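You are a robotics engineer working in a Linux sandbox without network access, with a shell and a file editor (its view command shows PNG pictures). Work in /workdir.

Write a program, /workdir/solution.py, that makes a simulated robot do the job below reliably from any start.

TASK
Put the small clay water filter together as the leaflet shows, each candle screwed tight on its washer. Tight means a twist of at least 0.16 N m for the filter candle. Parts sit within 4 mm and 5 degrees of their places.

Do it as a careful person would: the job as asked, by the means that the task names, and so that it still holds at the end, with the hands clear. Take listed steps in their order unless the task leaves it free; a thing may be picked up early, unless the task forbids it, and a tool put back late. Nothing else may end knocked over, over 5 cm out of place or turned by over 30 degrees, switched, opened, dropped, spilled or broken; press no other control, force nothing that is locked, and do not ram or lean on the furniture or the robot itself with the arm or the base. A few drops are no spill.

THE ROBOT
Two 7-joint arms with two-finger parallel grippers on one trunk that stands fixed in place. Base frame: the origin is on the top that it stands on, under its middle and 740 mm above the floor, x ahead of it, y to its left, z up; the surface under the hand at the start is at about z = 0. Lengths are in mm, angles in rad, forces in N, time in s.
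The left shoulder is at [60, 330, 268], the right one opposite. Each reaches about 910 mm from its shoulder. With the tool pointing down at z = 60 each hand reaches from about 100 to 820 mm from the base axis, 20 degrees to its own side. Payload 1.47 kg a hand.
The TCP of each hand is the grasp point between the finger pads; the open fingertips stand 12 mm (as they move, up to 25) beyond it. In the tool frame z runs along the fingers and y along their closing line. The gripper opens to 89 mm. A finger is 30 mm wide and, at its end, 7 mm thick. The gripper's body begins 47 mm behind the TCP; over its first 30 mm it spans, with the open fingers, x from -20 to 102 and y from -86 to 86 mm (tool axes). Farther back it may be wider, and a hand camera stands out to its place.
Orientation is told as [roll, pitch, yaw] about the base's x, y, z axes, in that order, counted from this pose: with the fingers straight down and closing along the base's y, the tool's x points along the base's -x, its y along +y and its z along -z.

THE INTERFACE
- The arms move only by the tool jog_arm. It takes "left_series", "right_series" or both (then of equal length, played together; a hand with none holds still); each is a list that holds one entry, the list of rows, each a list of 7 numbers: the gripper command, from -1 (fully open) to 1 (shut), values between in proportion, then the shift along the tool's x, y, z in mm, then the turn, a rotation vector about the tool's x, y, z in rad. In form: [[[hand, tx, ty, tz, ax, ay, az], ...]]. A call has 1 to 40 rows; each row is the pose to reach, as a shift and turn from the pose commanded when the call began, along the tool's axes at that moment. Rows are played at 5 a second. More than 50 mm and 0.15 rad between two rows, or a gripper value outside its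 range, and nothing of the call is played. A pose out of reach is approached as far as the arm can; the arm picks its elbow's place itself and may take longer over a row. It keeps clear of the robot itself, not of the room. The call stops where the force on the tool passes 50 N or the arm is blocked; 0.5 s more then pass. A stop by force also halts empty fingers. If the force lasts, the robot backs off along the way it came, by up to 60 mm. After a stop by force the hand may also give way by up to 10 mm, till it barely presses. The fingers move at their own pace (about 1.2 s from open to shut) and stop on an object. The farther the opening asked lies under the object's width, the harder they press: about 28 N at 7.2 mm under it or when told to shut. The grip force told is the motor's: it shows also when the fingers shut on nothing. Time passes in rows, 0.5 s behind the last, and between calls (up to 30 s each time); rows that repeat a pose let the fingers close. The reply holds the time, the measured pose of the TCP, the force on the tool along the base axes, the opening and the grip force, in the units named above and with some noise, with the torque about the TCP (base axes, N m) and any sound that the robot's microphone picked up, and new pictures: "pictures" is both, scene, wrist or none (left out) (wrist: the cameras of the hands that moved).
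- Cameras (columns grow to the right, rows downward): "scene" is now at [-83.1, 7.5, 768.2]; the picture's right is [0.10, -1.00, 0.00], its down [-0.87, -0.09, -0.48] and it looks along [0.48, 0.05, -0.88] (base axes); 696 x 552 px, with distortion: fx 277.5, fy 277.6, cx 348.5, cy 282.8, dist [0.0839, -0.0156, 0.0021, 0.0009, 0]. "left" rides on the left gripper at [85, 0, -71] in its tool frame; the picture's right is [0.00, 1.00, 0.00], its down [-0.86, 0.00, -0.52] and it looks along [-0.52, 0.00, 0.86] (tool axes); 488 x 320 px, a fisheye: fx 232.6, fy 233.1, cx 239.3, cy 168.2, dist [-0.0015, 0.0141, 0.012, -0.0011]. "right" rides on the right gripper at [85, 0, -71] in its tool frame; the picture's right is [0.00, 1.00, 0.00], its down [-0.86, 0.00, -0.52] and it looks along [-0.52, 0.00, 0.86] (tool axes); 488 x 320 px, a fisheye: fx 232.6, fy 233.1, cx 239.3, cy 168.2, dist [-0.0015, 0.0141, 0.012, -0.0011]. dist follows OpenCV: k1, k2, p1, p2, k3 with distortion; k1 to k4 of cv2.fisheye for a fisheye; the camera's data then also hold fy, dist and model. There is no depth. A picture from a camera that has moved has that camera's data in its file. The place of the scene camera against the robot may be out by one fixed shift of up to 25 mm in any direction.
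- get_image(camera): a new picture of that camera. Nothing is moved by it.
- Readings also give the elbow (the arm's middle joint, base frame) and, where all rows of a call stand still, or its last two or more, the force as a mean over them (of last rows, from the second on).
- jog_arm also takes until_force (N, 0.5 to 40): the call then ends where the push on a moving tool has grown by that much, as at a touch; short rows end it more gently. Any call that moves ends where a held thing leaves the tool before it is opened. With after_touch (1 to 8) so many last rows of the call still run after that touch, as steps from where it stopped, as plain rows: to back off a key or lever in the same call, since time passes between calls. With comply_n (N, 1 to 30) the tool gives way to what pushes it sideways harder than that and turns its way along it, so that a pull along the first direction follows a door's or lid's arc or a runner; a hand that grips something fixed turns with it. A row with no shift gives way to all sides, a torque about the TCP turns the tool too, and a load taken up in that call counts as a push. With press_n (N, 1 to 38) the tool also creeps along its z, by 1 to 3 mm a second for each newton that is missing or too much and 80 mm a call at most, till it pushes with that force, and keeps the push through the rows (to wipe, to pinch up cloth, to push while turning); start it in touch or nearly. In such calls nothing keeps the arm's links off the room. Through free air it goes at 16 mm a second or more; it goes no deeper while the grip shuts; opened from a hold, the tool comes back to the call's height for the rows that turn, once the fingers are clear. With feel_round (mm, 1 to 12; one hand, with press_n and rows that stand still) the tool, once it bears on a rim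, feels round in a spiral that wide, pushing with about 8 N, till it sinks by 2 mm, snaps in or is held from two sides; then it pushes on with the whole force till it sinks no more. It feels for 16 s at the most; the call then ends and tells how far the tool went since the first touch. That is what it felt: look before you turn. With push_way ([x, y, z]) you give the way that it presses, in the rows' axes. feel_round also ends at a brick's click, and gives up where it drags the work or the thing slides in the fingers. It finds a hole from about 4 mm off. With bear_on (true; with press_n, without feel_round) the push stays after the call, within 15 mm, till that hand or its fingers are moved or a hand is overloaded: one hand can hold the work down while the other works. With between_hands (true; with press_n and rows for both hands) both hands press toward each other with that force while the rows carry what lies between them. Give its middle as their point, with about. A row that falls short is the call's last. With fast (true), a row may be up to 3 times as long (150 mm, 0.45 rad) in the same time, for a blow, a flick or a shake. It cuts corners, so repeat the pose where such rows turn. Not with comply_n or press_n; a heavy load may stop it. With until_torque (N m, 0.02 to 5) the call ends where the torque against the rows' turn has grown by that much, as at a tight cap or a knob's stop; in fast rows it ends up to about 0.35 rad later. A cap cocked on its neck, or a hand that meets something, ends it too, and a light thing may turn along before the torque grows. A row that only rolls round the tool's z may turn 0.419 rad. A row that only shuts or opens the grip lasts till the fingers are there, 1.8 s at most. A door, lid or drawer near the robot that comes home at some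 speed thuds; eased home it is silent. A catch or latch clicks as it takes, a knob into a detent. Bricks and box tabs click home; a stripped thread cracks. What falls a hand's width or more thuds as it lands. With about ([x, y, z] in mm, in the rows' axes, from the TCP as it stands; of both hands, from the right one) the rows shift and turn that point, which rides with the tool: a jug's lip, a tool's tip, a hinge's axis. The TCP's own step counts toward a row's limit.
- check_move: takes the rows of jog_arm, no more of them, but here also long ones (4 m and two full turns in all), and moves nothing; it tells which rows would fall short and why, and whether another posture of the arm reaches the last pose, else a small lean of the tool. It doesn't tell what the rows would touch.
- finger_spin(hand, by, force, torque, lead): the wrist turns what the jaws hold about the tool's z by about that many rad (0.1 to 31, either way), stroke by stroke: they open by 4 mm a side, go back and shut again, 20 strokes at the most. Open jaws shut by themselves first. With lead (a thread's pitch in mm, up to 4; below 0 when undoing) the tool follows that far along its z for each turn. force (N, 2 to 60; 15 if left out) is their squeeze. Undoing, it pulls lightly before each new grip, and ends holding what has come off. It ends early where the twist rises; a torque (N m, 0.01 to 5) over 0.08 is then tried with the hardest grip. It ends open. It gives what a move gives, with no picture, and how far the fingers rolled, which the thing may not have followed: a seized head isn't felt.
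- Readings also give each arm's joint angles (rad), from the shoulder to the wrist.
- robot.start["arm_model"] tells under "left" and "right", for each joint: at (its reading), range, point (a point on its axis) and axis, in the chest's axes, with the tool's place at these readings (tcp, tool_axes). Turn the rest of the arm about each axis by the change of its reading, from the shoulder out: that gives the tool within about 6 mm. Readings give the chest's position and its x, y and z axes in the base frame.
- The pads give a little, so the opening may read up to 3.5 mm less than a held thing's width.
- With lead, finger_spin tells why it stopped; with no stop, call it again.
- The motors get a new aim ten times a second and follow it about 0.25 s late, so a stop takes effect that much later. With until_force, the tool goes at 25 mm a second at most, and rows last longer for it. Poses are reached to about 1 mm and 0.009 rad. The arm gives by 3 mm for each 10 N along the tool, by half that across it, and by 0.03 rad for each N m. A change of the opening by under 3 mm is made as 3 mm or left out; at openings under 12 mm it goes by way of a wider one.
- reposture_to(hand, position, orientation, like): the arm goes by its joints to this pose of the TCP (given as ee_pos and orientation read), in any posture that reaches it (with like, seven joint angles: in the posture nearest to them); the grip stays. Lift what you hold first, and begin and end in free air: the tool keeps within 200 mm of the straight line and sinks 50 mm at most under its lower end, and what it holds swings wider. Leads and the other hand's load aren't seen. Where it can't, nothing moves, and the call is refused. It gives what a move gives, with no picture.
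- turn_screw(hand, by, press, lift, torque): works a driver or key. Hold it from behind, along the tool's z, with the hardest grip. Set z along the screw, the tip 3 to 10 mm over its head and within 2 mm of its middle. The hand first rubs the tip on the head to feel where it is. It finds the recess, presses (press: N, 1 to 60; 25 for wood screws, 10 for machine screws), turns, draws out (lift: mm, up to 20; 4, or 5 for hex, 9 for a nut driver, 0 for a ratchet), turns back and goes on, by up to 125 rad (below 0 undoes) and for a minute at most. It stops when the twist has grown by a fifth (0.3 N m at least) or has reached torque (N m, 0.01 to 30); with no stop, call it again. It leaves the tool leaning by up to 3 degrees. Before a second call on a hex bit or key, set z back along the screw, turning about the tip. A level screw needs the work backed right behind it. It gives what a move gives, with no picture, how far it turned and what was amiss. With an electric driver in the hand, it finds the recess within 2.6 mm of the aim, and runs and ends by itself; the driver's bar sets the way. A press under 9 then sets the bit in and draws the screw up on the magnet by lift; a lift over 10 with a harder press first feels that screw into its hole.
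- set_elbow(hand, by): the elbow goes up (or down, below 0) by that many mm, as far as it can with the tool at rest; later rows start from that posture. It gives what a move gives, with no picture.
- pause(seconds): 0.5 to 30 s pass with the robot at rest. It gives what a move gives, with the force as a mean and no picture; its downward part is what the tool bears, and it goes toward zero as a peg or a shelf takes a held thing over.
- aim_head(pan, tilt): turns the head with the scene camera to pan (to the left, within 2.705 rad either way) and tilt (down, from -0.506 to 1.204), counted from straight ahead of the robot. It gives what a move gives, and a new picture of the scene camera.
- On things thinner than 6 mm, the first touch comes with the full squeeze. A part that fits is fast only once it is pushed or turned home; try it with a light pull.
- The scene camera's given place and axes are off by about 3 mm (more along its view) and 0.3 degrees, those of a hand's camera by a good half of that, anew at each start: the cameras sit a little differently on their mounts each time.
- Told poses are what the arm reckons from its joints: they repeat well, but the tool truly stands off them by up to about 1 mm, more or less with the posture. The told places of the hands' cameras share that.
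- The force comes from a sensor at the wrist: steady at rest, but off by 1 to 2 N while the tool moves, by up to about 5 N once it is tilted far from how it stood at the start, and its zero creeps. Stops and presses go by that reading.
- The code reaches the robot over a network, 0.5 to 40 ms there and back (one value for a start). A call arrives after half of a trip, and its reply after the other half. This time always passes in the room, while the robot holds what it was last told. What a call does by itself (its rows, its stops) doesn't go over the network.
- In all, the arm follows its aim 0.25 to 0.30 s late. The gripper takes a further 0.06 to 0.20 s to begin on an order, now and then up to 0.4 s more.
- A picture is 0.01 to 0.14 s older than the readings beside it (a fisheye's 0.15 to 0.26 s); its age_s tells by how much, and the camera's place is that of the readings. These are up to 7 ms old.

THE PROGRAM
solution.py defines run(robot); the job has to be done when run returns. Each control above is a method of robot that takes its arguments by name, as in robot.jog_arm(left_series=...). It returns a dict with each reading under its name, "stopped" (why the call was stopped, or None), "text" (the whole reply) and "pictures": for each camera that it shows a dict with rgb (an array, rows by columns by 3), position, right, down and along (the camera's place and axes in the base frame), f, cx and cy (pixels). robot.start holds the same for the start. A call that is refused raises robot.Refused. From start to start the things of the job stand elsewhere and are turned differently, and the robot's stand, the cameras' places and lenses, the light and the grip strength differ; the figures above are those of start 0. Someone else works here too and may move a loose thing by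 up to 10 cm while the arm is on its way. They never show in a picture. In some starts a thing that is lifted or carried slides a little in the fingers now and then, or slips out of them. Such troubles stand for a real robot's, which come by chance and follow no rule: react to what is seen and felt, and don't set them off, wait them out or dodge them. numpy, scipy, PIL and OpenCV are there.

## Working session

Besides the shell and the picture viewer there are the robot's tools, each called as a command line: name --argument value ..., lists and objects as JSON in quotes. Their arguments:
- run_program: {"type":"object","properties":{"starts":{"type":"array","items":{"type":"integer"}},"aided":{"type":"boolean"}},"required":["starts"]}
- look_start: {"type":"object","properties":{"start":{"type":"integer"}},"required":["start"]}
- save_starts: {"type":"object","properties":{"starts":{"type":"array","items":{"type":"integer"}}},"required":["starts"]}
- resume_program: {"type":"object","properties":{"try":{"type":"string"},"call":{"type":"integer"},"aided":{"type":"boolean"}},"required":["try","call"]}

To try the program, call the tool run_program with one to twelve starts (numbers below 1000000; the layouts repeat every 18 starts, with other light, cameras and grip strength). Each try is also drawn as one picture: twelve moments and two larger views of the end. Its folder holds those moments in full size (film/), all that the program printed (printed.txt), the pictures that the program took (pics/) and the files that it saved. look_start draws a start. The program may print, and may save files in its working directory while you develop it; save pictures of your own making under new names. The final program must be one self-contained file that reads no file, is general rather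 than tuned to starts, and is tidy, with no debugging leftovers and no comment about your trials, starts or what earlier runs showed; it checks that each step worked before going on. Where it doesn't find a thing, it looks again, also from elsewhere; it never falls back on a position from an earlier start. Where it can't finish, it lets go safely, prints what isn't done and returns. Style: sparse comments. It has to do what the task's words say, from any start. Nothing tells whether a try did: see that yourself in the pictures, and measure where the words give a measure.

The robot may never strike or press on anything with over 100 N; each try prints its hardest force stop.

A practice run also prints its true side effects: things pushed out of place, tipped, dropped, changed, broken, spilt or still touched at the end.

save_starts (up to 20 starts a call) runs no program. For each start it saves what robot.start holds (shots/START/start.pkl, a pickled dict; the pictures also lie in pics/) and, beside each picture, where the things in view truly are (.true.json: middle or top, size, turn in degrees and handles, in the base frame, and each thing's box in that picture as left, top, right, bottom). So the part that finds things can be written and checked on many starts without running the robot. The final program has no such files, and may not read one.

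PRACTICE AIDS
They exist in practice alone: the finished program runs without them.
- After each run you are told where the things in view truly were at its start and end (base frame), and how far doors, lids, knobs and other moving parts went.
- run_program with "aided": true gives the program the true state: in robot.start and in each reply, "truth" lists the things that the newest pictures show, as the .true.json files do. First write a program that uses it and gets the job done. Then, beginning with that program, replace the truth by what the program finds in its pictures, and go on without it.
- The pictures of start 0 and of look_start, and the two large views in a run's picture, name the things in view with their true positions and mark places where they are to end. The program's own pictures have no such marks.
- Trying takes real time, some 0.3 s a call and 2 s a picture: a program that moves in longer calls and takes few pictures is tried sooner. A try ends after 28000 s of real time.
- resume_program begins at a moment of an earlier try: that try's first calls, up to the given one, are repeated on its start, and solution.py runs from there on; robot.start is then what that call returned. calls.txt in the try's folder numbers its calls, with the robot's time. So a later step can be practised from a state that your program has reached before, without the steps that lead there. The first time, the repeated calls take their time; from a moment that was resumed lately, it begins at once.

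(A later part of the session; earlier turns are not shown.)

```bash
cd /workdir; cat src/e_steps.py
```

```text
# ---------------------------------------------------------------- the leaflet's steps

PITCH, TIGHT, TIGHT_ENOUGH, PUSH, CANDLE_WEIGHT = 2.0, 0.245, 0.2, 8.0, 1.2
PLATE_SEAT, WASHER_SQUASHED, RING_THICK = 137.0, 3.5, 5.0


class Job(Cell):

    def attempt(self, step, tries=12):
        for arm in self.arms:
            arm.shunned.clear()
        for failures in range(1, tries):
            try:
                return step()
            except Failed as failure:
                print(f"{failure}; trying again")
                self.recover(failure, failures)
        return step()

    def recover(self, failure, failures):
        """Gets the hands clear, and sees to it that the next try goes about it differently."""
        for arm in self.arms:
            arm.shunned.append(arm.goal)
            with contextlib.suppress(Failed):
                self.check_grip(arm)
            if arm.room(arm.q)[0] < 15:
                with contextlib.suppress(Failed):
                    arm.rise(0)
            if arm.held and (isinstance(failure, (Askew, Blocked)) or failures % 4 == 0):
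                with contextlib.suppress(Failed):
                    self.set_aside(arm)
        if isinstance(failure, Lost) and failure.thing in self.loose(failure.thing.kind) and failure.thing.kind != "lower pot":
            self.things.remove(failure.thing)
            self.vacant.append(failure.thing.middle)

    def fetch(self, kind, suits=lambda arm, thing: True):
        """Takes a loose thing of the kind, unless one is in a hand already; returns the arm."""
        for arm in self.arms:
            if arm.held and arm.held.kind == kind:
                return arm
            if arm.held:
                self.set_aside(arm)
        if not self.loose(kind):
            self.hunt([kind])
        return self.pick_any(sorted(self.loose(kind), key=lambda thing: norm(thing.p - self.the("lower pot").p)), suits)

    def pick_any(self, things, suits=lambda arm, thing: True):
        """Takes the first of the things that a hand can get at, with a hand that suits it if it can; returns the arm."""
        for remedy in (self.look_again, self.make_room, None):
            choices = [(arm, thing) for thing in things for arm in self.arms if arm.distance(thing) < 880]
            choices.sort(key=lambda pair: (not suits(*pair), pair[0] is not self.nearer(pair[1])))
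            for arm, thing in choices:
                with contextlib.suppress(Blocked):
                    self.pick(self.use(arm), thing)
                    return arm
            if remedy:
                remedy(things[0])
        raise Failed(f"no hand can get at the {things[0].kind}")

    def look_again(self, thing):
        arm = self.use(self.nearer(thing))
        for each in [thing] + self.neighbours(thing, 90):
            self.observe(arm, each)

    def make_room(self, thing):
        """Moves away the loose thing that crowds this one most."""
        for other in self.neighbours(thing, 90):
            for arm in sorted(self.arms, key=lambda a: a.distance(other)):
                with contextlib.suppress(Blocked):
                    self.pick(self.use(arm), other)
                    return self.set_aside(arm, away_from=thing)

    def inspect(self, arm, thing):
        """Two slanting views of a thing from different sides."""
        views = [self.picture(arm, thing, 40)]
        return views + [self.picture(arm, thing, 40, views)]

    def measure_pot(self, views):
        """Measures the lower pot in those of the views where the things on it don't hide it."""
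        return any(self.measure(self.the("lower pot"), some) for some in [views] + [[view] for view in views])

    def check_tap(self, arm):
        """Takes note if the lower pot has turned."""
        pot = self.the("lower pot")
        handle = pot.p + np.outer([115, 132, 150], self.tap) + UP * TAP_HEIGHT
        with contextlib.suppress(Blocked):
            views = [arm.view(handle, 260, 30, (), self.things)]
            if self.measure_pot(views) and visible(views[0], handle, self.things).all():
                tap = find_tap(pot, views, bearing(self.tap) + np.radians(np.arange(-40, 41, 2)))
                self.tap = tap if tap is not None and degrees_between(tap, self.tap) > 2 else self.tap

    def take_hold(self, arm, thing):
        """Grips a thing that stands in its place."""
        release = GRIPS[thing.kind].release
        arm.set_opening(release)
        p, R, cost = axial_grasps(thing, self.board)
        i, q = arm.approach(p, R, cost, -55 * R[:, :, 2], release, lambda q: np.abs(arm.roll_room(1, q) - 4))
        arm.travel(q)
        self.grasp(arm, thing, p[i], R[i])

    def secure_candles(self):
        """Candles that lie on the board's very edge may roll off, so they are moved farther in."""
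        for _ in range(8):
            for arm in self.arms:
                if arm.held:
                    self.set_aside(arm)
            risky = [c for c in self.loose("candle") if c.tilt > 25 and c.middle[2] > 31 and self.board.inset(c.middle) < 18]
            if risky:
                self.pick_any(sorted(risky, key=lambda candle: self.board.inset(candle.middle)))
            elif self.lacks(["candle"]):
                self.hunt(["candle"])
            else:
                return
        raise Failed("the candles won't stay on the board")

    # ---- plate

    def place_plate(self):
        arm = self.fetch("plate")
        plate, pot = arm.held, self.the("lower pot")
        self.observe(arm, pot)
        seat = Thing("plate", flat(pot.middle) + UP * (BOARD_TOP + PLATE_SEAT))
        self.bring(arm, [seat], 45, spins=bearing(-self.tap) + PLATE_LEAD + fan(3))
        self.align(arm, seat, 14)
        if not self.lower(arm, seat, 3.5):
            arm.shift(UP * 20)
            raise Failed("the plate doesn't go into the pot's mouth")
        self.let_go(arm)
        self.shift(plate, Thing("plate", flat(plate.p) + UP * seat.p[2], turn(UP * bearing(plate.R[:, 0]))))
        if not self.measure(plate, self.inspect(arm, plate), loosely=True):
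            raise Failed("the plate isn't on the pot")
        if plate.tilt > 2 or norm(plate.p - seat.p) > 5:
            raise Failed("the plate sits askew")
        self.shift(plate, Thing("plate", flat(plate.p) + UP * seat.p[2], turn(UP * bearing(plate.R[:, 0]))))
        self.mounted.append(plate)

    def sight_stud(self, arm, stud):
        """Measures the plate with this stud in sight; returns the views."""
        plate, views = self.the("plate"), []
        for _ in range(3):
            top = plate.studs[stud] + UP
            views.append(arm.view(top + 6 * heading(fan(4)), 170, 10, views, self.occluders(plate)))
            if self.measure(plate, views[-1:]) and stud in self.studs_seen:
                return views[-1:]
        self.observe(arm, plate)
        raise Failed("can't see the stud")

    # ---- washers

    def place_washer(self, stud):
        arm = self.fetch("washer")
        washer, plate = arm.held, self.the("plate")
        views = self.sight_stud(arm, stud)
        _, view = self.bring(arm, [Thing("washer", plate.studs[stud] - UP * STUD_LENGTH)], 55)
        self.measure(plate, views + [view])
        seat = Thing("washer", plate.studs[stud] - UP * STUD_LENGTH)
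        if not any(height < 11 for height in self.pecks(arm, seat, STUD_LENGTH, 5)):
            raise Askew("the washer doesn't go onto its stud")
        self.let_go(arm)
        if not self.washer_lies(arm, washer, seat):
            self.tamp(arm, seat)
            if not self.washer_lies(arm, washer, seat):
                raise Failed("the washer doesn't lie round its stud")
        self.mounted.append(washer)

    def washer_lies(self, arm, washer, seat):
        self.shift(washer, seat)
        seen = self.measure(washer, [arm.look(), self.picture(arm, washer)], loosely=True)
        return seen and washer.tilt < 6 and norm(washer.p - seat.p) < 3

    def tamp(self, arm, seat):
        """Pushes a washer that hangs on its stud down, with a fingertip on either side of the stud."""
        opening = 20
        arm.set_opening(opening)
        p, R = np.tile(seat.at(seat.height + fingertip(opening)), (12, 1)), down(fan(12)[:, None])
        i, q = arm.approach(p, R, np.zeros(12), UP * 45, opening)
        arm.travel(q)
        arm.line(p[i], R[i], step=2, until_force=3)
        arm.rise(45)

    def pecks(self, arm, seat, length, clear):
        """Lowers the load onto a stud of that length again and again, a little aside each time; yields where it bears."""
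        close, highest = [np.zeros(3), *1.3 * heading(fan(6))], 0.0
        for asides in (close, close + [*2.4 * heading(fan(12) + 0.25)]):
            self.align(arm, seat, length + clear)
            p, R = arm.aim
            for aside in asides:
                if aside.any():
                    arm.play([(flat(arm.aim[0]) + UP * p[2], R)] + [(p + aside, R)] * 2)
                self.lower(arm, seat, 0, forces=[1.5])
                highest = max(highest, arm.carried.p[2] - seat.p[2])
                yield arm.carried.p[2] - seat.p[2]
                if asides is close and highest > length + 0.3:
                    break
            # The camera is unsure of how far off the load is; the height at which it bore on the stud settles that.
            ray = arm.carried.p - arm.pose[0] - arm.pose[1] @ arm.eye
            arm.load.p += arm.pose[1].T @ ray * np.clip(length - 1 - highest, -8, 4) / ray[2]
            arm.line(flat(arm.aim[0]) + UP * (p[2] + 3))
        arm.shift(UP * 25)

    # ---- candles

    def reaching(self, stud):
        over = np.tile(self.the("plate").studs[stud] + UP * 190, (4, 1))
        return [arm for arm in self.arms if len(arm.chain.postures(over, down(fan(4)[:, None]))[0])] or self.arms

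    def fetch_candle(self, stud):
        """Gets a candle, held by its white end, into a hand that reaches over the stud; returns that arm."""
        able = self.reaching(stud)
        for _ in range(4):
            arm = self.fetch("candle", lambda a, candle: (a.other if candle.tilt > 25 else a) in able and a.distance(candle) < 620)
            slant, height = degrees_between(arm.load.axis, -UP), (UP * 11 - arm.load.p) @ arm.load.axis
            if slant < 12 and arm in able:
                return arm
            if passable(height, slant) and arm.other in able:
                return self.hand_over(arm)
            self.set_aside(arm)
        raise Failed("can't get a candle into the right grip")

    def mount_candle(self, stud):
        arm, plate = self.regain_candle(stud) or self.start_candle(stud), self.the("plate")
        candle, tight = arm.held, self.screw(arm)
        if not tight and not self.threaded(arm):
            raise Askew("the candle doesn't catch its thread")
        self.screwer = arm
        self.let_go(arm, 50)
        if not tight:
            raise Failed("the candle doesn't tighten")
        self.shift(candle, Thing("candle", plate.studs[stud] - UP * (STUD_LENGTH - WASHER_SQUASHED)))
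        self.mounted.append(candle)

    def start_candle(self, stud):
        """Sets a candle onto the stud; returns the arm that holds it."""
        arm, plate = self.fetch_candle(stud), self.the("plate")
        views = self.sight_stud(arm, stud)
        _, view = self.bring(arm, [Thing("candle", plate.studs[stud] - UP * STUD_ENTRY)], 105,
                             q_cost=lambda q: np.abs(arm.roll_room(1, q) - 5))
        self.measure(plate, views + [view])
        if degrees_between(arm.load.axis, -UP) > 5:
            raise Askew("the candle has slid in the fingers")
        arm.burden = arm.weight()
        for height in self.pecks(arm, Thing("candle", plate.studs[stud] - UP * STUD_ENTRY), STUD_ENTRY, 9):
            if height < 3.5 or self.threaded(arm):
                return arm
        raise Askew("the candle doesn't go onto its stud")

    def regain_candle(self, stud):
        """Takes hold of a candle that was left on the stud, if there is one; returns that arm."""
        plate = self.the("plate")
        for candle in self.loose("candle"):
            if norm(flat(candle.p - plate.studs[stud])) < 25 and all(candle is not arm.held for arm in self.arms):
                arm = self.use(min(self.reaching(stud), key=lambda a: a.distance(candle)))
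                self.observe(arm, candle)
                if candle.tilt < 6 and norm(flat(candle.p - plate.studs[stud])) < 25:
                    arm.burden = arm.weight() + CANDLE_WEIGHT
                    self.take_hold(arm, candle)
                    arm.hold(candle)
                    return arm
        return None

    @staticmethod
    def threaded(arm):
        """Whether the candle has caught its thread: a light pull then takes up the plate's weight too."""
        arm.shift(UP * 4, step=2)
        caught = arm.weight() > arm.burden + 1.0
        if caught:
            arm.shift(-UP * 4, step=2)
        return caught

    def screw(self, arm):
        """Turns the held candle in, stroke by stroke; tells whether the wrist then feels it tight."""
        turned, slack = 0.0, arm.twisting(4)
        while turned < 40:
            if arm.roll_room(1) < 0.7:
                self.regrip(arm)
            before, slow = arm.pose[1], turned > 16
            stroke = min(arm.roll_room(1), 2.3 if slow else max(16.1 - turned, 0.5))
            free = arm.twist(stroke, arm.carried.p, PITCH, 0.06 if slow else 0.145, until_torque=0.08)
            turned += stroke if free else wrap(bearing(before[:, 0]) - bearing(arm.pose[1][:, 0]) - stroke / 2) + stroke / 2
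            self.check_grip(arm)
            if not free:
                break
        return self.tighten(arm, slack)

    def tighten(self, arm, slack):
        """Small turns under a push, which keeps the pot from turning along."""
        if arm.roll_room(1) < 0.35:
            self.regrip(arm)
        twists, depth = [], 0.0
        for _ in range(16):
            twists.append(arm.twisting() - slack)
            slipping = max(twists[-2:]) <= max(twists[:-2], default=0)
            if max(twists) > (TIGHT_ENOUGH if slipping else TIGHT):
                break
            sink = min(0.3 * (PUSH - arm.burden - arm.reading("contact_force")[2]), 2.5, 5 - depth)
            if sink > 0.3:
                arm.shift(-UP * sink, settle=0)
                depth += sink
            arm.twist(0.04, arm.carried.p, PITCH, 0.04)
        arm.shift(UP * depth, settle=0)
        return max(twists) > TIGHT_ENOUGH

    def regrip(self, arm):
        candle = arm.carried
        arm.set_opening(GRIPS["candle"].release)
        arm.line(flat(candle.p) + UP * arm.aim[0][2], down(bearing(-arm.aim[1][:, 0])), settle=0)
        arm.twist(-arm.roll_room(-1), arm.aim[0], 0, 0.4)
        arm.trim(np.zeros(3), candle.p)
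        arm.set_opening(0)
        arm.hold(arm.held, Thing("candle", flat(arm.pose[0]) + UP * candle.p[2]))

    def measure_turn(self, views):
        """Measures the plate's turn by the candles on it; tells whether they show."""
        plate, candles = self.the("plate"), [t for t in self.mounted if t.kind == "candle"]
        turned = [[Thing("candle", plate.p + turn(UP * lag) @ (candle.p - plate.p)) for candle in candles]
                  for lag in np.radians(np.arange(-54, 55, 6))]
        trials = max(turned, key=lambda trio: sum(likeness(t, views, [o for o in trio + [plate] if o is not t]) for t in trio))
        lags = [wrap(bearing(trial.p - plate.p) - bearing(candle.p - plate.p)) for trial, candle in zip(trials, candles)
                if fit(trial, views, near(trial, 30, 0.7, 0.4), trials + [plate]) > 0.42]
        if len(lags) > 1:
            self.shift(plate, Thing("plate", plate.p, turn(UP * np.median(lags)) @ plate.R))
        return len(lags) > 1

    def centre_plate(self):
        """Tightening shifts and turns the plate; the last candle serves as a handle to bring it back."""
        arm, plate, pot = self.use(self.screwer), self.the("plate"), self.the("lower pot")
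        self.check_tap(arm)
        for tries_left in (2, 1, 0):
            views = self.inspect(arm, plate)
            if not (self.measure(plate, views) and self.measure_turn(views)):
                self.observe(arm, plate)
                raise Failed("can't make out how the plate sits")
            self.measure_pot(views)
            # It is turned clockwise only, the way that keeps the candle tight.
            excess = max(0.0, (bearing(plate.R[:, 0]) - bearing(-self.tap) + 0.06) % (2 * np.pi / 3) - 0.06)
            if norm(flat(pot.p - plate.p)) < 1.3 and excess < 0.035 or not tries_left:
                return
            goal = Thing("plate", flat(pot.p) + UP * plate.p[2], turn(-UP * excess) @ plate.R)
            self.take_hold(arm, self.mounted[-1])
            (p, R), poses = arm.aim, []
            for k in np.linspace(0, 1, 4 + int(excess / 0.04))[1:]:
                spin = turn(-UP * excess * k)
                poses.append((plate.p + (goal.p - plate.p) * k + spin @ (p - plate.p), spin @ R))
            arm.play(poses + poses[-1:])
            self.shift(plate, goal)
            arm.set_opening(GRIPS["candle"].release)
            arm.rise(50)

    # ---- sealing ring

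    def place_ring(self):
        plate = self.the("plate")
        inside = [ring for ring in self.loose("ring") if norm(ring.p - plate.at(PLATE_FLOOR)) < 40
                  and all(ring is not arm.held for arm in self.arms)]
        ring = inside[0] if inside else self.lay_ring()
        for _ in range(3):
            self.find_ring(self.use(self.nearer(ring)), ring)
            if ring.tilt < 3.3 and norm(ring.p - plate.at(PLATE_FLOOR + 2)) < 4:
                self.shift(ring, Thing("ring", flat(ring.p) + UP * plate.at(PLATE_FLOOR)[2]))
                self.mounted.append(ring)
                return
            self.nudge_ring(ring)
        raise Failed("the ring doesn't lie on the plate's floor")

    def lay_ring(self):
        """Lowers the ring over the candles and lets it go; returns it."""
        arm = self.fetch("ring")
        ring, plate = arm.held, self.the("plate")
        views = self.observe(arm, plate)
        for drop in range(22, 50, 3):
            with contextlib.suppress(Blocked):
                self.bring(arm, [Thing("ring", plate.at(PLATE_FLOOR + drop))], 115 - drop, spins=fan(72))
                break
        else:
            raise Blocked("no room for the ring")
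        self.align(arm, Thing("ring", plate.at(PLATE_FLOOR)), drop + 8)
        self.measure(plate, views + [self.check_load(arm)])
        # The fingers don't fit between the candles and the rim, so the ring is let go with their tips just over the rim.
        tips = arm.pose[0][2] - fingertip(arm.width) - plate.at(plate.height)[2]
        height = arm.carried.p[2] - plate.at(PLATE_FLOOR)[2] - tips + drop - 19.5
        self.align(arm, Thing("ring", plate.at(PLATE_FLOOR)), height, 0.35)
        self.let_go(arm)
        return ring

    def find_ring(self, arm, ring):
        """Measures the ring in the plate by its inner edge, as the outer one lies in the rim's shadow."""
        plate = self.the("plate")
        self.shift(ring, Thing("ring", plate.at(PLATE_FLOOR)))
        views = [self.picture(arm, ring, 25)]
        views.append(self.picture(arm, ring, 25, views))
        trials = [Thing("ring", plate.at(PLATE_FLOOR + 9), turn(0.115 * way)) for way in heading(fan(6))]
        best = 0.0, None
        for trial in [ring.copy()] + trials + [Thing("ring", plate.at(plate.height))]:
            quality = fit(trial, views, near(trial, 10, 6, 4), self.occluders(ring), within=ring.radius - 5)
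            best = max(best, (quality, trial), key=lambda pair: pair[0])
            if best[0] > 0.85:
                break
        if best[0] < 0.5:
            raise Lost(ring)
        self.shift(ring, best[1])

    def nudge_ring(self, ring):
        """Pushes the side of the ring that hangs on the rim inward, with the tips of the shut fingers."""
        plate = self.the("plate")
        out = unit(flat(-ring.axis if ring.tilt > 3.3 else ring.p - plate.p))
        lean, quarter = np.transpose(list(itertools.product((0.0, 0.2, 0.4), range(4))))
        leaning = turn(np.cross(UP, out) * lean[:, None])
        R = leaning @ down((bearing(out) + quarter * np.pi / 2)[:, None])
        edge = plate.at(plate.height + 2) + out * (plate.radius + 7)
        p = edge + leaning @ out * np.where(quarter % 2, 7, 15)[:, None] - R[:, :, 2] * fingertip(0)
        for arm in sorted(self.arms, key=lambda a: a.distance(ring)):
            with contextlib.suppress(Blocked):
                self.use(arm).set_opening(0)
                i, q = arm.approach(p, R, 3 * lean + 2 * (quarter != 2), UP * 60 + out * 10, 0)
                arm.travel(q)
                if arm.line(p[i], R[i], step=5, until_force=4):
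                    arm.shift(-out * (plate.radius + 7 - ring.radius + 1), step=1, until_force=3)
                arm.shift(out * 8)
                arm.rise(50)
                return

    # ---- upper pot and lid

    def stack(self, kind, base, height, rise, entry):
        """Sets a thing of the kind on the base, whose rim stands entry over the seat."""
        arm = self.fetch(kind)
        thing, pot, before = arm.held, self.the("lower pot"), base.at(height)
        self.observe(arm, base)
        guesses_of_axis = [p for p in (base.p, before, pot.p) if norm(flat(p - base.p)) < 3]
        seat = Thing(kind, flat(np.mean(guesses_of_axis, 0)) + UP * base.at(height)[2])
        self.bring(arm, [seat], rise)
        if rise > entry + 40:
            self.align(arm, seat, rise - 5)
        self.set_down(arm, seat, entry + 4)
        for tries_left in (2, 1, 0):
            views = self.inspect(arm, thing)
            if not self.measure(thing, views, loosely=True):
                raise Failed(f"the {kind} isn't in its place")
            if thing.tilt > 3 or norm(thing.p - seat.p) > 5.5:
                raise Failed(f"the {kind} sits askew")
            self.shift(thing, Thing(kind, flat(thing.middle) + UP * seat.p[2]))
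            if not self.measure_pot(views) or norm(flat(pot.middle - thing.p)) < 2 or not tries_left:
                break
            seat = Thing(kind, flat(pot.middle) + UP * seat.p[2])
            self.take_hold(arm, thing)
            arm.hold(thing)
            arm.shift(UP * 3, step=2)
            self.set_down(arm, seat, 3)
        self.mounted.append(thing)

    def set_down(self, arm, seat, height):
        thing = arm.held
        self.align(arm, seat, height)
        if not self.lower(arm, seat, 3.5, forces=(4, 4), beyond=9):
            arm.shift(UP * 25)
            raise Failed(f"the {thing.kind} doesn't go home")
        self.let_go(arm)
        self.shift(thing, seat)

    def place_upper_pot(self):
        plate = self.the("plate")
        self.stack("upper pot", plate, PLATE_FLOOR + RING_THICK, 112, plate.height - PLATE_FLOOR - RING_THICK)

    def place_lid(self):
        pot = self.the("upper pot")
        self.stack("lid", pot, pot.height - LID_SPIGOT, 45, LID_SPIGOT)

    def withdraw(self):
        for arm in self.arms:
            with contextlib.suppress(Failed):
                if arm.held:
                    self.set_aside(arm)
            with contextlib.suppress(Failed):
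                arm.park()


def run(robot):
    job = Job(robot)
    steps = [("finding the parts", job.survey), ("securing the candles", job.secure_candles), ("the plate", job.place_plate)]
    steps += [(f"washer {stud + 1}", functools.partial(job.place_washer, stud)) for stud in range(3)]
    steps += [(f"candle {stud + 1}", functools.partial(job.mount_candle, stud)) for stud in range(3)]
    steps += [("centring the plate", job.centre_plate), ("the sealing ring", job.place_ring),
              ("the upper pot", job.place_upper_pot), ("the lid", job.place_lid)]
    for done, (_, step) in enumerate(steps):
        try:
            job.attempt(step)
        except Failed as failure:
            print(f"Stopped: {failure}. Not done: {', '.join(name for name, _ in steps[done:])}.")
            break
    else:
        print("The filter is put together.")
    job.withdraw()
```

```bash
cd /workdir; cat src/d_cell.py; cat tw.sh
```

```text
# ---------------------------------------------------------------- finding, taking and putting down

COUNTS = {"lower pot": 1, "upper pot": 1, "lid": 1, "plate": 1, "ring": 1, "washer": 3, "candle": 3}
RACK_TOP = 19.0

Grip = collections.namedtuple("Grip", "radius height lean opening squeeze width release")
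GRIPS = {
    "plate": Grip(82.0, 39.5, 0.0, 28, 0, 4.5, 24),
    "washer": Grip(0.0, 22.0, 0.0, 48, 31, 33.5, 46),
    "candle": Grip(0.0, 80.0, 0.0, 57, 0, 44, 56),
    "ring": Grip(73.8, 23.5, 0.0, 32, 4, 11.5, 22),
    "upper pot": Grip(78.6, 110.0, 0.16, 40, 0, 9.5, 26),
    "lid": Grip(0.0, 52.0, 0.0, 56, 0, 31.5, 50),
}


def axial_grasps(thing, board):
    """Grasps along a thing's axis, round its middle or across its wall: TCP positions, tool axes and costs."""
    grip, frame = GRIPS[thing.kind], swing(UP, thing.axis) if thing.tilt > 3 else np.eye(3)
    sways = (0, 0.18, -0.18, 0.35, -0.35) if thing.kind == "washer" else (0,)
    around, flip, sway = np.transpose(list(itertools.product(fan(24), (-1, 1) if grip.radius else (1,), sways)))
    out, lift = heading(around + bearing(board.axes[0])), grip.height - thing.height / 2
    square = frame @ turn(np.cross(out, UP) * grip.lean) @ turn((bearing(out) + flip * np.pi / 2)[:, None] * UP) @ FINGERS_DOWN
    R = square @ turn(sway[:, None] * [0, 1, 0])
    p = thing.middle + (out * grip.radius + UP * lift) @ frame.T + lift * (square - R)[:, :, 2] + 20 * sway[:, None] * R[:, :, 0]
    # The washers' slat and the ring's sticks run along the board.
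    beside_rack = {"washer": np.cos(around), "ring": np.sin(2 * around)}.get(thing.kind, 0 * around)
    return p, R, 12 * np.abs(beside_rack) + 3 * np.abs(sway)


def candle_grasps(candle):
    """Grasps across a candle; the cheap ones are near its blue end and leave the white end to the other hand."""
    tilt, yaw, flip, height = np.transpose(list(itertools.product(np.radians(np.arange(0.1, 50, 6.2)), fan(24), (1, -1), (30, 45, 62))))
    z = heading(yaw + bearing(candle.axis)) * np.sin(tilt)[:, None] - UP * np.cos(tilt)[:, None]
    y = unit(np.cross(z, candle.axis)) * flip[:, None]
    x, slant = np.cross(y, z), degrees_between(z, -candle.axis)
    height = np.clip(height, np.interp(slant, [0, 35, 70], [69, 55, 25]), np.interp(slant, [110, 145, 180], [66, 35, 22]))
    # The fingertips go this far past the candle's axis without touching what it lies on.
    past = np.minimum(12.4, (20 - 35.5 * np.abs(y[:, 2]) - 15 * np.abs(x[:, 2])) / -z[:, 2])
    p = candle.p + height[:, None] * candle.axis + (past - fingertip(44))[:, None] * z
    cost = np.degrees(tilt) / 15 + 12 * np.abs(y[:, 2]) + 0.5 * (x @ candle.axis < 0)
    cost += np.where(passable(height, slant), np.maximum(0, 85 - slant) / 10, 7)
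    keep = past > 4
    return p[keep], np.stack([x, y, z], -1)[keep], cost[keep]


def passable(height, slant):
    """Whether a candle gripped at that height, that many degrees off its axis, leaves room for the other hand."""
    return (height < 37) & (slant > 68)


def resting(kind, spot):
    """The ways that such a thing can rest with its middle over the spot."""
    upright = Thing(kind, spot)
    if kind != "candle":
        return [upright]
    lying = [Thing(kind, spot + UP * upright.radius - way * upright.height / 2, swing(UP, way)) for way in heading(fan(12))]
    return [upright, Thing(kind, spot + UP * upright.height, FINGERS_DOWN)] + lying


def pinch(thing, pose):
    """The middle of where the pads bear on a held thing."""
    grip = GRIPS[thing.kind]
    return pose[0] + pose[1][:, 2] * (fingertip(grip.width) + grip.height - thing.height) / 2


def in_jaws(expected, pose):
    """A prior for a held thing: it may sag and pivot between the pads, but hardly moves otherwise."""
    spot, closing = pinch(expected, pose), pose[1][:, 1]
    local, axis = expected.R.T @ (spot - expected.p), expected.axis.copy()
    ways = np.array([unit(np.cross(closing, UP)), closing, UP])
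    play, tilt = ([0.6, 1, 2], 0.09) if expected.kind == "washer" else ([1.2, 1, 4], 0.03)

    def prior(thing):
        return np.r_[ways @ (thing.p + thing.R @ local - spot) / play, (thing.axis - axis) / tilt]
    return prior


class Cell:
    """The robot, what it knows of the things before it, and how it takes and puts down any of them."""

    def __init__(self, robot):
        self.robot, self.reply = robot, robot.start
        self.board = self.leaflet = self.tap = self.screwer = None
        self.things, self.mounted, self.studs_seen, self.snags, self.vacant = [], [], [], [], []
        self.arms = [Arm(self, hand) for hand in HANDS]

    def the(self, kind):
        return next(t for t in self.things if t.kind == kind)

    def loose(self, kind):
        return [t for t in self.things if t.kind == kind and t not in self.mounted]

    def standing(self):
        """Everything that isn't in a hand."""
        found = [t for t in self.things if all(t is not arm.held for arm in self.arms)]
        if self.tap is not None:
            pot = self.the("lower pot")
            found.append(Balls([pot.p + self.tap * r + UP * h for r, h in ((100, 45), (122, 45), (122, 66), (140, 70))], 20))
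        return found + [self.leaflet] * bool(self.leaflet)

    def obstacles(self):
        return self.standing() + [self.board] * bool(self.board)

    def occluders(self, thing):
        return [o for o in self.standing() if o is not thing] + [a.carried for a in self.arms if a.held not in (None, thing)]

    def neighbours(self, thing, within):
        """The large loose things near this one, the nearest first."""
        gaps = {o: o.gap(thing.skin()).min() - o.height / 3 for kind in ("upper pot", "lid", "plate") for o in self.loose(kind)}
        return sorted((o for o in gaps if o is not thing and gaps[o] < within), key=gaps.get)

    def nearer(self, thing):
        return min(self.arms, key=lambda arm: arm.distance(thing))

    def use(self, arm):
        arm.other.park()
        return arm

    # ---- looking

    def area(self, centre=None, radius=800):
        def cells(step):
            spots = grid(self.board.centre if centre is None else centre, radius, step)
            return spots[self.board.inset(spots) > -260]
        return cells

    def levels(self, kind, astray=False):
        """The heights that such a thing may rest at."""
        levels = {RACK_TOP - 2 if kind in ("washer", "ring") else BOARD_TOP}
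        if astray or kind == "candle":
            levels |= {0.0, BOARD_TOP}
        if astray and self.mounted:
            levels.add(self.the("plate").at(PLATE_FLOOR)[2])
        return levels

    def sweep(self, stations, distance=430):
        """Pictures of these places on and round the board, each by the nearer arm."""
        views = []
        for arm in self.arms[::-1]:
            for spot in stations:
                if norm(arm.chain.shoulder - spot) < 60 + min(norm(a.chain.shoulder - spot) for a in self.arms):
                    with contextlib.suppress(Blocked):
                        views.append(self.use(arm).view(spot + 60 * heading(fan(4)), distance))
        return views

    def find_missing(self, views, kinds):
        for kind in kinds:
            missing = COUNTS[kind] - sum(t.kind == kind for t in self.things)
            if missing:
                known = self.standing() + [arm.chain.pedestal for arm in self.arms]
                levels = self.levels(kind, astray=bool(self.vacant))
                self.things += detect(kind, missing, views, self.area(), levels, known, self.vacant)

    def lacks(self, kinds):
        return [kind for kind in kinds if sum(t.kind == kind for t in self.things) < COUNTS[kind]]

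    def hunt(self, kinds):
        """Looks all over the board and round it till nothing of these kinds is missing."""
        for across, distance in ((0, 430), (-170, 340), (170, 340), (-280, 400), (280, 400)):
            if self.lacks(kinds):
                stations = [self.board.point(along, across) for along in range(-440, 600, 200)]
                self.find_missing(self.sweep(stations, distance), kinds)
        if self.lacks(kinds):
            raise Failed(f"can't find the {self.lacks(kinds)[0]}")

    def survey(self):
        for arm in self.arms:
            arm.park()
        views = [View(self.robot.get_image(camera="scene")["pictures"]["scene"])]
        for pan in (0.5, -0.5, None):
            self.board = find_board(views)
            if self.board or pan is None:
                break
            views.append(View(self.robot.aim_head(pan=pan, tilt=1.0)["pictures"]["scene"]))
        if not self.board:
            raise Failed("can't find the board")
        self.leaflet = find_leaflet(views, self.board)
        views = self.sweep([self.board.point(along, 0) for along in (-330, -110, 110, 330, 520)])
        self.board = find_board(views) or self.board
        self.leaflet = find_leaflet(views, self.board) or self.leaflet
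        large = ["lower pot", "upper pot", "lid", "plate"]
        self.find_missing(views, large)
        self.hunt(large)
        self.locate_tap(views)
        for arm in self.arms[::-1]:
            thing = max(self.the("plate"), self.the("lid"), key=lambda t: t.p[1] * arm.chain.shoulder[1])
            self.observe(self.use(arm), thing)
            self.calibrate(arm, thing, self.board.level(thing.p))
        for thing in self.things:
            self.measure(thing, [v for v in views if norm(v.camera()[0] - thing.middle) < 560], loosely=True)
        self.find_missing(views, COUNTS)
        for thing in self.things:
            self.settle(thing)

    def locate_tap(self, views):
        pot, extra = self.the("lower pot"), []
        self.tap = find_tap(pot, views)
        while self.tap is None:
            if len(extra) == 3:
                raise Failed("can't find the tap")
            extra.append(self.use(self.nearer(pot)).view(pot.middle + 150 * heading(fan(8)), 380, 25, extra))
            self.tap = find_tap(pot, extra[-1:])

    def settle(self, thing):
        """Takes a thing that seems to rest nearly flat on the table, the board or its rack to do so exactly."""
        levels = np.array([self.board.level(thing.middle)] + [RACK_TOP] * (thing.kind in ("washer", "ring")))
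        lying = abs(thing.axis[2]) < 0.7
        axis = unit(flat(thing.axis)) if lying else UP * np.sign(thing.axis[2])
        errors = thing.middle[2] - levels - (thing.radius if lying else thing.height / 2)
        error = errors[np.abs(errors).argmin()]
        if abs(error) < 4 and degrees_between(axis, thing.axis) < (2.5 if lying else 5):
            thing.p, thing.R = thing.middle - UP * error - axis * thing.height / 2, swing(thing.axis, axis) @ thing.R

    def calibrate(self, arm, thing, level):
        """Finds how the hand's camera truly sits, from pictures all round a thing that lies flat at that level."""
        facing, before = bearing(thing.p - arm.chain.shoulder) + np.pi, arm.mount
        views = [arm.view(thing.skin(), distance, slant, (), self.occluders(thing), facing + way + np.array([-0.25, 0, 0.25]))
                 for way, distance, slant in ((2.3, 200, 25), (0.8, 300, 15), (-0.8, 200, 25), (-2.3, 300, 15))]
        trial = Thing(thing.kind, flat(thing.p) + UP * level, turn(UP * bearing(thing.R[:, 0])))
        prior = near(trial, 30, 0.5, 0.3)
        if self.match(trial, thing, views, prior, calibrate=True) < 0.75:
            arm.mount = before
            raise Failed(f"can't check the {arm.hand} camera on the {thing.kind}")
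        self.shift(thing, trial)

    def match(self, trial, thing, views, prior, calibrate=False):
        """Fits a copy of the thing to the views."""
        occluders = self.occluders(thing)
        if thing.kind != "plate":
            return fit(trial, views, prior, occluders, (16, 9, 5, 3, 2), calibrate=calibrate)
        free = [i for i, stud in enumerate(thing.studs) if all(t.gap(stud) > 0 for t in self.mounted if t.kind == "candle")]
        quality, self.studs_seen = fit_plate(trial, views, prior, occluders, free, calibrate)
        return quality

    def measure(self, thing, views, loosely=False):
        """Updates the thing from the views; tells whether they show it about where it was."""
        trial = thing.copy()
        prior = near(thing, 30, 6, 5 if thing.kind == "candle" else 3) if loosely else near(thing, 30, 0.7, 0.4)
        if not views or self.match(trial, thing, views, prior) < 0.6 or likeness(trial, views, self.occluders(thing)) < 0.4:
            return False
        if thing in self.mounted:
            trial = Thing(thing.kind, flat(trial.middle) + UP * thing.p[2], turn(UP * bearing(trial.R[:, 0])))
        self.shift(thing, trial)
        return True

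    def confirm(self, thing, views):
        return self.measure(thing, views) or self.measure(thing, views, loosely=True)

    def shift(self, thing, to):
        """Takes note of a thing's new pose; what is mounted on the plate goes with it."""
        for rider in self.mounted if thing.kind == "plate" else ():
            if rider.radius < 30:
                moved = rider.seen_from((thing.p, thing.R)).carried_to((to.p, to.R))
                rider.p, rider.R = moved.p, moved.R
        thing.p, thing.R = to.p.copy(), to.R.copy()

    def picture(self, arm, thing, slant=0.0, unlike=()):
        return arm.view(thing.skin(), 165 + 1.1 * thing.radius, slant, unlike, self.occluders(thing))

    def observe(self, arm, thing):
        """Looks at the thing, and for it if it isn't where it was; returns the views that show it."""
        views = [self.picture(arm, thing)]
        if self.confirm(thing, views):
            return views
        views = [arm.view(thing.middle + 90 * heading(fan(6)), 340)]
        views.append(arm.view(thing.middle + 90 * heading(fan(6)), 340, 20, views))
        levels = self.levels(thing.kind, astray=True)
        for found in detect(thing.kind, 1, views, self.area(thing.middle, 220), levels, self.occluders(thing)):
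            self.shift(thing, found)
            views = [self.picture(arm, thing)]
            if self.measure(thing, views, loosely=True):
                self.settle(thing)
                return views
        raise Lost(thing)

    def check_round(self, thing, view):
        """Takes note if the view shows that something near the thing has been moved."""
        for other in self.neighbours(thing, 140):
            occluders, trial = self.occluders(other), other.copy()
            if visible(view, other.skin(), occluders).mean() < 0.4:
                continue
            if fit(trial, [view], near(other, 30, 0.7, 0.4), occluders) > 0.6:
                found = [trial]
            else:
                found = detect(other.kind, 1, [view], self.area(other.middle, 130), [self.board.level(other.p)], occluders)
            if found and norm(found[0].middle - other.middle) > 6:
                self.shift(other, Thing(other.kind, found[0].p, swing(other.axis, found[0].axis) @ other.R))

    def check_load(self, arm, needed=True):
        """Measures how the thing lies in the hand; returns the view."""
        view, thing = arm.look(), arm.held
        self.check_grip(arm)
        pivot, R = pinch(thing, arm.pose), arm.pose[1]
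        taken = arm.taken.carried_to(arm.pose).seen_from((pivot, R))
        slides = [(0, 0, 0), (0, 8, 0), (0, 0, 0.25), (0, 0, -0.25), (8, 0, 0), (-8, 0, 0), (0, 15, 0), (0, 0, 0.55), (0, 0, -0.55)]
        across = thing.kind == "candle" and abs(taken.axis[2]) < 0.9
        slides += [(0, 13, side * pitch) for pitch in (0.55, 0.9, 1.3) for side in (1, -1) if across]
        best, good = (0.0, None), 0.6 if across or thing.radius > 30 else 0.48
        for x, z, pitch in slides:
            trial = taken.carried_to((pivot + R @ [x, 0, z], R @ turn([0, pitch, 0])))
            quality = fit(trial, [view], in_jaws(trial, arm.pose), self.occluders(thing), (14, 8, 5, 3, 2))
            if quality > best[0] + 0.15:
                best = quality, trial
            if best[0] > good:
                break
        if best[0] > 0.75 * good:
            arm.load = best[1].seen_from(arm.pose)
        elif needed:
            raise Askew(f"can't make out the {thing.kind} in the hand")
        return view

    def check_grip(self, arm):
        if arm.held and not arm.grips(GRIPS[arm.held.kind].width):
            thing, below = arm.held, flat(arm.carried.middle)
            self.shift(thing, Thing(thing.kind, below + UP * self.board.level(below)))
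            arm.hold(None)
            raise Failed(f"the {thing.kind} slipped out of the hand")

    # ---- handling

    def plan_grasp(self, arm, thing):
        """The best free grasp, with the posture to approach it from and the opening."""
        across = thing.kind == "candle" and thing.tilt > 25
        if thing.tilt > 40 and not across:
            raise Failed(f"the {thing.kind} has fallen over")
        p, R, cost = candle_grasps(thing) if across else axial_grasps(thing, self.board)
        grip = GRIPS[thing.kind]
        for opening in (grip.opening, (grip.opening + grip.width) / 2):
            with contextlib.suppress(Blocked):
                i, q = arm.approach(p, R, cost, -75 * R[:, :, 2], opening)
                return p[i], R[i], q, opening
        raise Blocked(f"the {arm.hand} hand can't get at the {thing.kind}")

    def pick(self, arm, thing):
        arm.set_opening(self.plan_grasp(arm, thing)[3])
        views = self.observe(arm, thing)
        for _ in range(3):
            self.check_round(thing, views[-1])
            p, R, q, opening = self.plan_grasp(arm, thing)
            arm.set_opening(opening)
            arm.travel(q)
            planned = thing.copy()
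            views.append(arm.look())
            self.check_round(thing, views[-1])
            if not self.confirm(thing, views):
                views = self.observe(arm, thing)
            elif norm(thing.middle - planned.middle) < 5 and degrees_between(thing.axis, planned.axis) < 5:
                break
        else:
            raise Failed(f"the {thing.kind} won't stay put")
        self.settle(thing)
        correction = swing(planned.axis, thing.axis)
        p, R = thing.middle + correction @ (p - planned.middle), correction @ R
        arm.line(p - 45 * R[:, 2], R, settle=0)
        self.grasp(arm, thing, p, R)
        arm.hold(thing)
        arm.ease_out()
        arm.rise()
        self.check_grip(arm)

    def grasp(self, arm, thing, p, R):
        """Goes the last way to the thing and shuts on it."""
        grip, opening = GRIPS[thing.kind], arm.opening
        if not arm.line(p, R, step=5, until_force=4):
            short = norm(arm.pose[0] - p)
            arm.shift(-R[:, 2] * (1.5 if short < 5 else 50))
            if short >= 5:
                raise Failed(f"the hand met something on its way to the {thing.kind}")
        arm.set_opening(grip.squeeze)
        if not arm.grips(grip.width) or arm.width > grip.width + 3.5:
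            arm.set_opening(opening)
            arm.shift(-50 * R[:, 2])
            raise Failed(f"the grasp missed the {thing.kind}")

    def hand_over(self, giver):
        """Passes a candle to the other hand, which takes it by its white end; returns that arm."""
        taker, candle, wide = self.use(giver).other, giver.held, 66
        axis = unit(UP + unit(taker.chain.shoulder - giver.chain.shoulder))
        spots = [Thing("candle", (x, y, 270), swing(UP, axis)) for x in (360, 440) for y in (-40, 40)]
        p, R, _ = self.holding(giver, spots, fan(24))
        giver.go(p, R, degrees_between(R[:, :, 2], -UP) / 10)
        self.check_load(giver, needed=False)
        taker.set_opening(wide)
        p, R, cost = axial_grasps(giver.carried, self.board)
        i, q = taker.approach(p, R, cost + 2 * (1 - np.abs(R[:, :, 1] @ giver.pose[1][:, 1])), -60 * R[:, :, 2], wide)
        taker.travel(q)
        self.grasp(taker, candle, p[i], R[i])
        taker.hold(candle, giver.carried)
        giver.hold(None)
        giver.set_opening(wide)
        giver.shift(-60 * giver.aim[1][:, 2], step=15)
        self.check_grip(taker)
        return self.use(taker)

    @staticmethod
    def holding(arm, seats, spins):
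        """The tool poses that put the load in each of the seats, turned about its axis by each of the spins."""
        index = np.repeat(np.arange(len(seats)), len(spins))
        R = np.vstack([seat.R @ turn(spins[:, None] * UP) @ arm.load.R.T for seat in seats])
        return np.array([seat.p for seat in seats])[index] - R @ arm.load.p, R, index

    def hover(self, arm, seats, rise, spins=fan(24), cost=0.0, q_cost=None):
        """Carries the load to that high over the best of the seats, ready to go down; returns that seat."""
        p, R, index = self.holding(arm, seats, spins)
        lean = degrees_between(R[:, :, 2], -UP)
        keep = np.flatnonzero(lean < lean.min() + 25)
        cost = np.broadcast_to(cost, len(seats))[index] + lean / 15
        lift = UP * (3 + arm.protrusion(R[keep])[:, None])
        i, q = arm.approach(p[keep] + lift, R[keep], cost[keep], UP * rise - lift, GRIPS[arm.load.kind].release, q_cost)
        arm.travel(q)
        return seats[index[keep[i]]]

    def bring(self, arm, seats, rise, needed=True, **options):
        """Hovers over the best of the seats with the load checked; returns that seat and the view."""
        for _ in range(2):
            seat, before = self.hover(arm, seats, rise, **options), arm.load.axis.copy()
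            view = self.check_load(arm, needed)
            if degrees_between(before, arm.load.axis) < 12:
                return seat, view
        raise Askew(f"the {seat.kind} swings in the fingers")

    def align(self, arm, seat, height, tolerance=0.6):
        """Holds the load that high over the seat, with their axes alike."""
        R = swing(arm.carried.axis, seat.axis) @ arm.pose[1]
        if not arm.line(seat.p + UP * height - R @ arm.load.p, R, step=5, until_force=5):
            arm.shift(UP * 10)
            raise Failed(f"the {seat.kind} met something on its way down")
        arm.trim(arm.load.p, seat.p, tolerance)

    def lower(self, arm, seat, enough, forces=(3, 3), beyond=3.0):
        """Lowers the load till it bears; tells whether it is then less than enough over the seat."""
        for force in forces:
            arm.shift(UP * (seat.p[2] - beyond - arm.carried.p[2]), step=1 if force < 3 else 2, until_force=force)
            self.check_grip(arm)
            if arm.carried.p[2] - seat.p[2] < enough:
                return True
        return False

    def let_go(self, arm, back=45):
        thing = arm.held
        self.shift(thing, arm.carried)
        arm.hold(None)
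        arm.set_opening(GRIPS[thing.kind].release)
        arm.shift(-back * arm.aim[1][:, 2], step=15)
        if arm.room(arm.q)[0] < 15:
            arm.rise(0)

    def set_aside(self, arm, away_from=None):
        """Puts the load down on a free part of the board."""
        thing = arm.held
        reach = max(thing.radius, thing.height / 2)
        spots = grid(self.board.centre, 460, 15) + UP * BOARD_TOP
        gap, far = self.elbow_room(spots) - reach, [norm(flat(spots - a.chain.shoulder), axis=1) for a in self.arms]
        cost = np.maximum(0, 50 - gap) / 10 + np.maximum(0, np.abs(np.subtract(far, 430)) - 120).sum(0) / 40
        cost += np.maximum(0, 70 - self.board.inset(spots)) / 20
        if away_from:
            cost += np.maximum(0, 150 + reach - away_from.gap(spots)) / 8
        best = peaks(spots, np.where((gap > 8) & (self.board.inset(spots) > reach), 100 - cost, 0), 40, 12)
        if not best:
            raise Blocked(f"no room to put the {thing.kind} down")
        seats, costs = zip(*[(seat, cost[i]) for i in best for seat in resting(thing.kind, spots[i])])
        try:
            seat = self.bring(arm, seats, 60, needed=False, cost=costs)[0]
        except (Blocked, Askew):
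            arm.load = arm.taken.copy()
            seat = self.hover(arm, seats, 60, cost=costs)
        self.align(arm, seat, 55, 3)
        # If it bears too early at a second place as well, it hangs lower in the fingers than it seems to.
        if not self.lower(arm, seat, 9 + arm.protrusion(arm.aim[1]), beyond=25) and not arm.snagged:
            self.snags.append(flat(seat.middle) + UP * BOARD_TOP)
            arm.snagged = True
            arm.shift(UP * 20)
            raise Askew(f"the {thing.kind} came down on something")
        self.let_go(arm, 60)
        self.settle(thing)

    def elbow_room(self, spots):
        """How far places on the board are from other things, and from the room that a hand needs at a washer."""
        gaps = [o.gap(spots + UP * h) for o in self.standing() for h in (10, 50, 90)]
        gaps += [norm(flat(spots - t.p), axis=-1) - (50 if t.kind == "washer" else t.radius)
                 for t in self.standing() if isinstance(t, Thing)]
        return np.min(gaps + [norm(spots - snag, axis=-1) for snag in self.snags], 0)
#!/bin/bash
for r in "$@"; do echo -n $r; awk '/> screw/{printf "\n  "} /= twisting/{printf "%s/%.0f ",substr($4,1,length($4)-1),$6}' /workdir/runs/$r/log.txt; echo; done
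```

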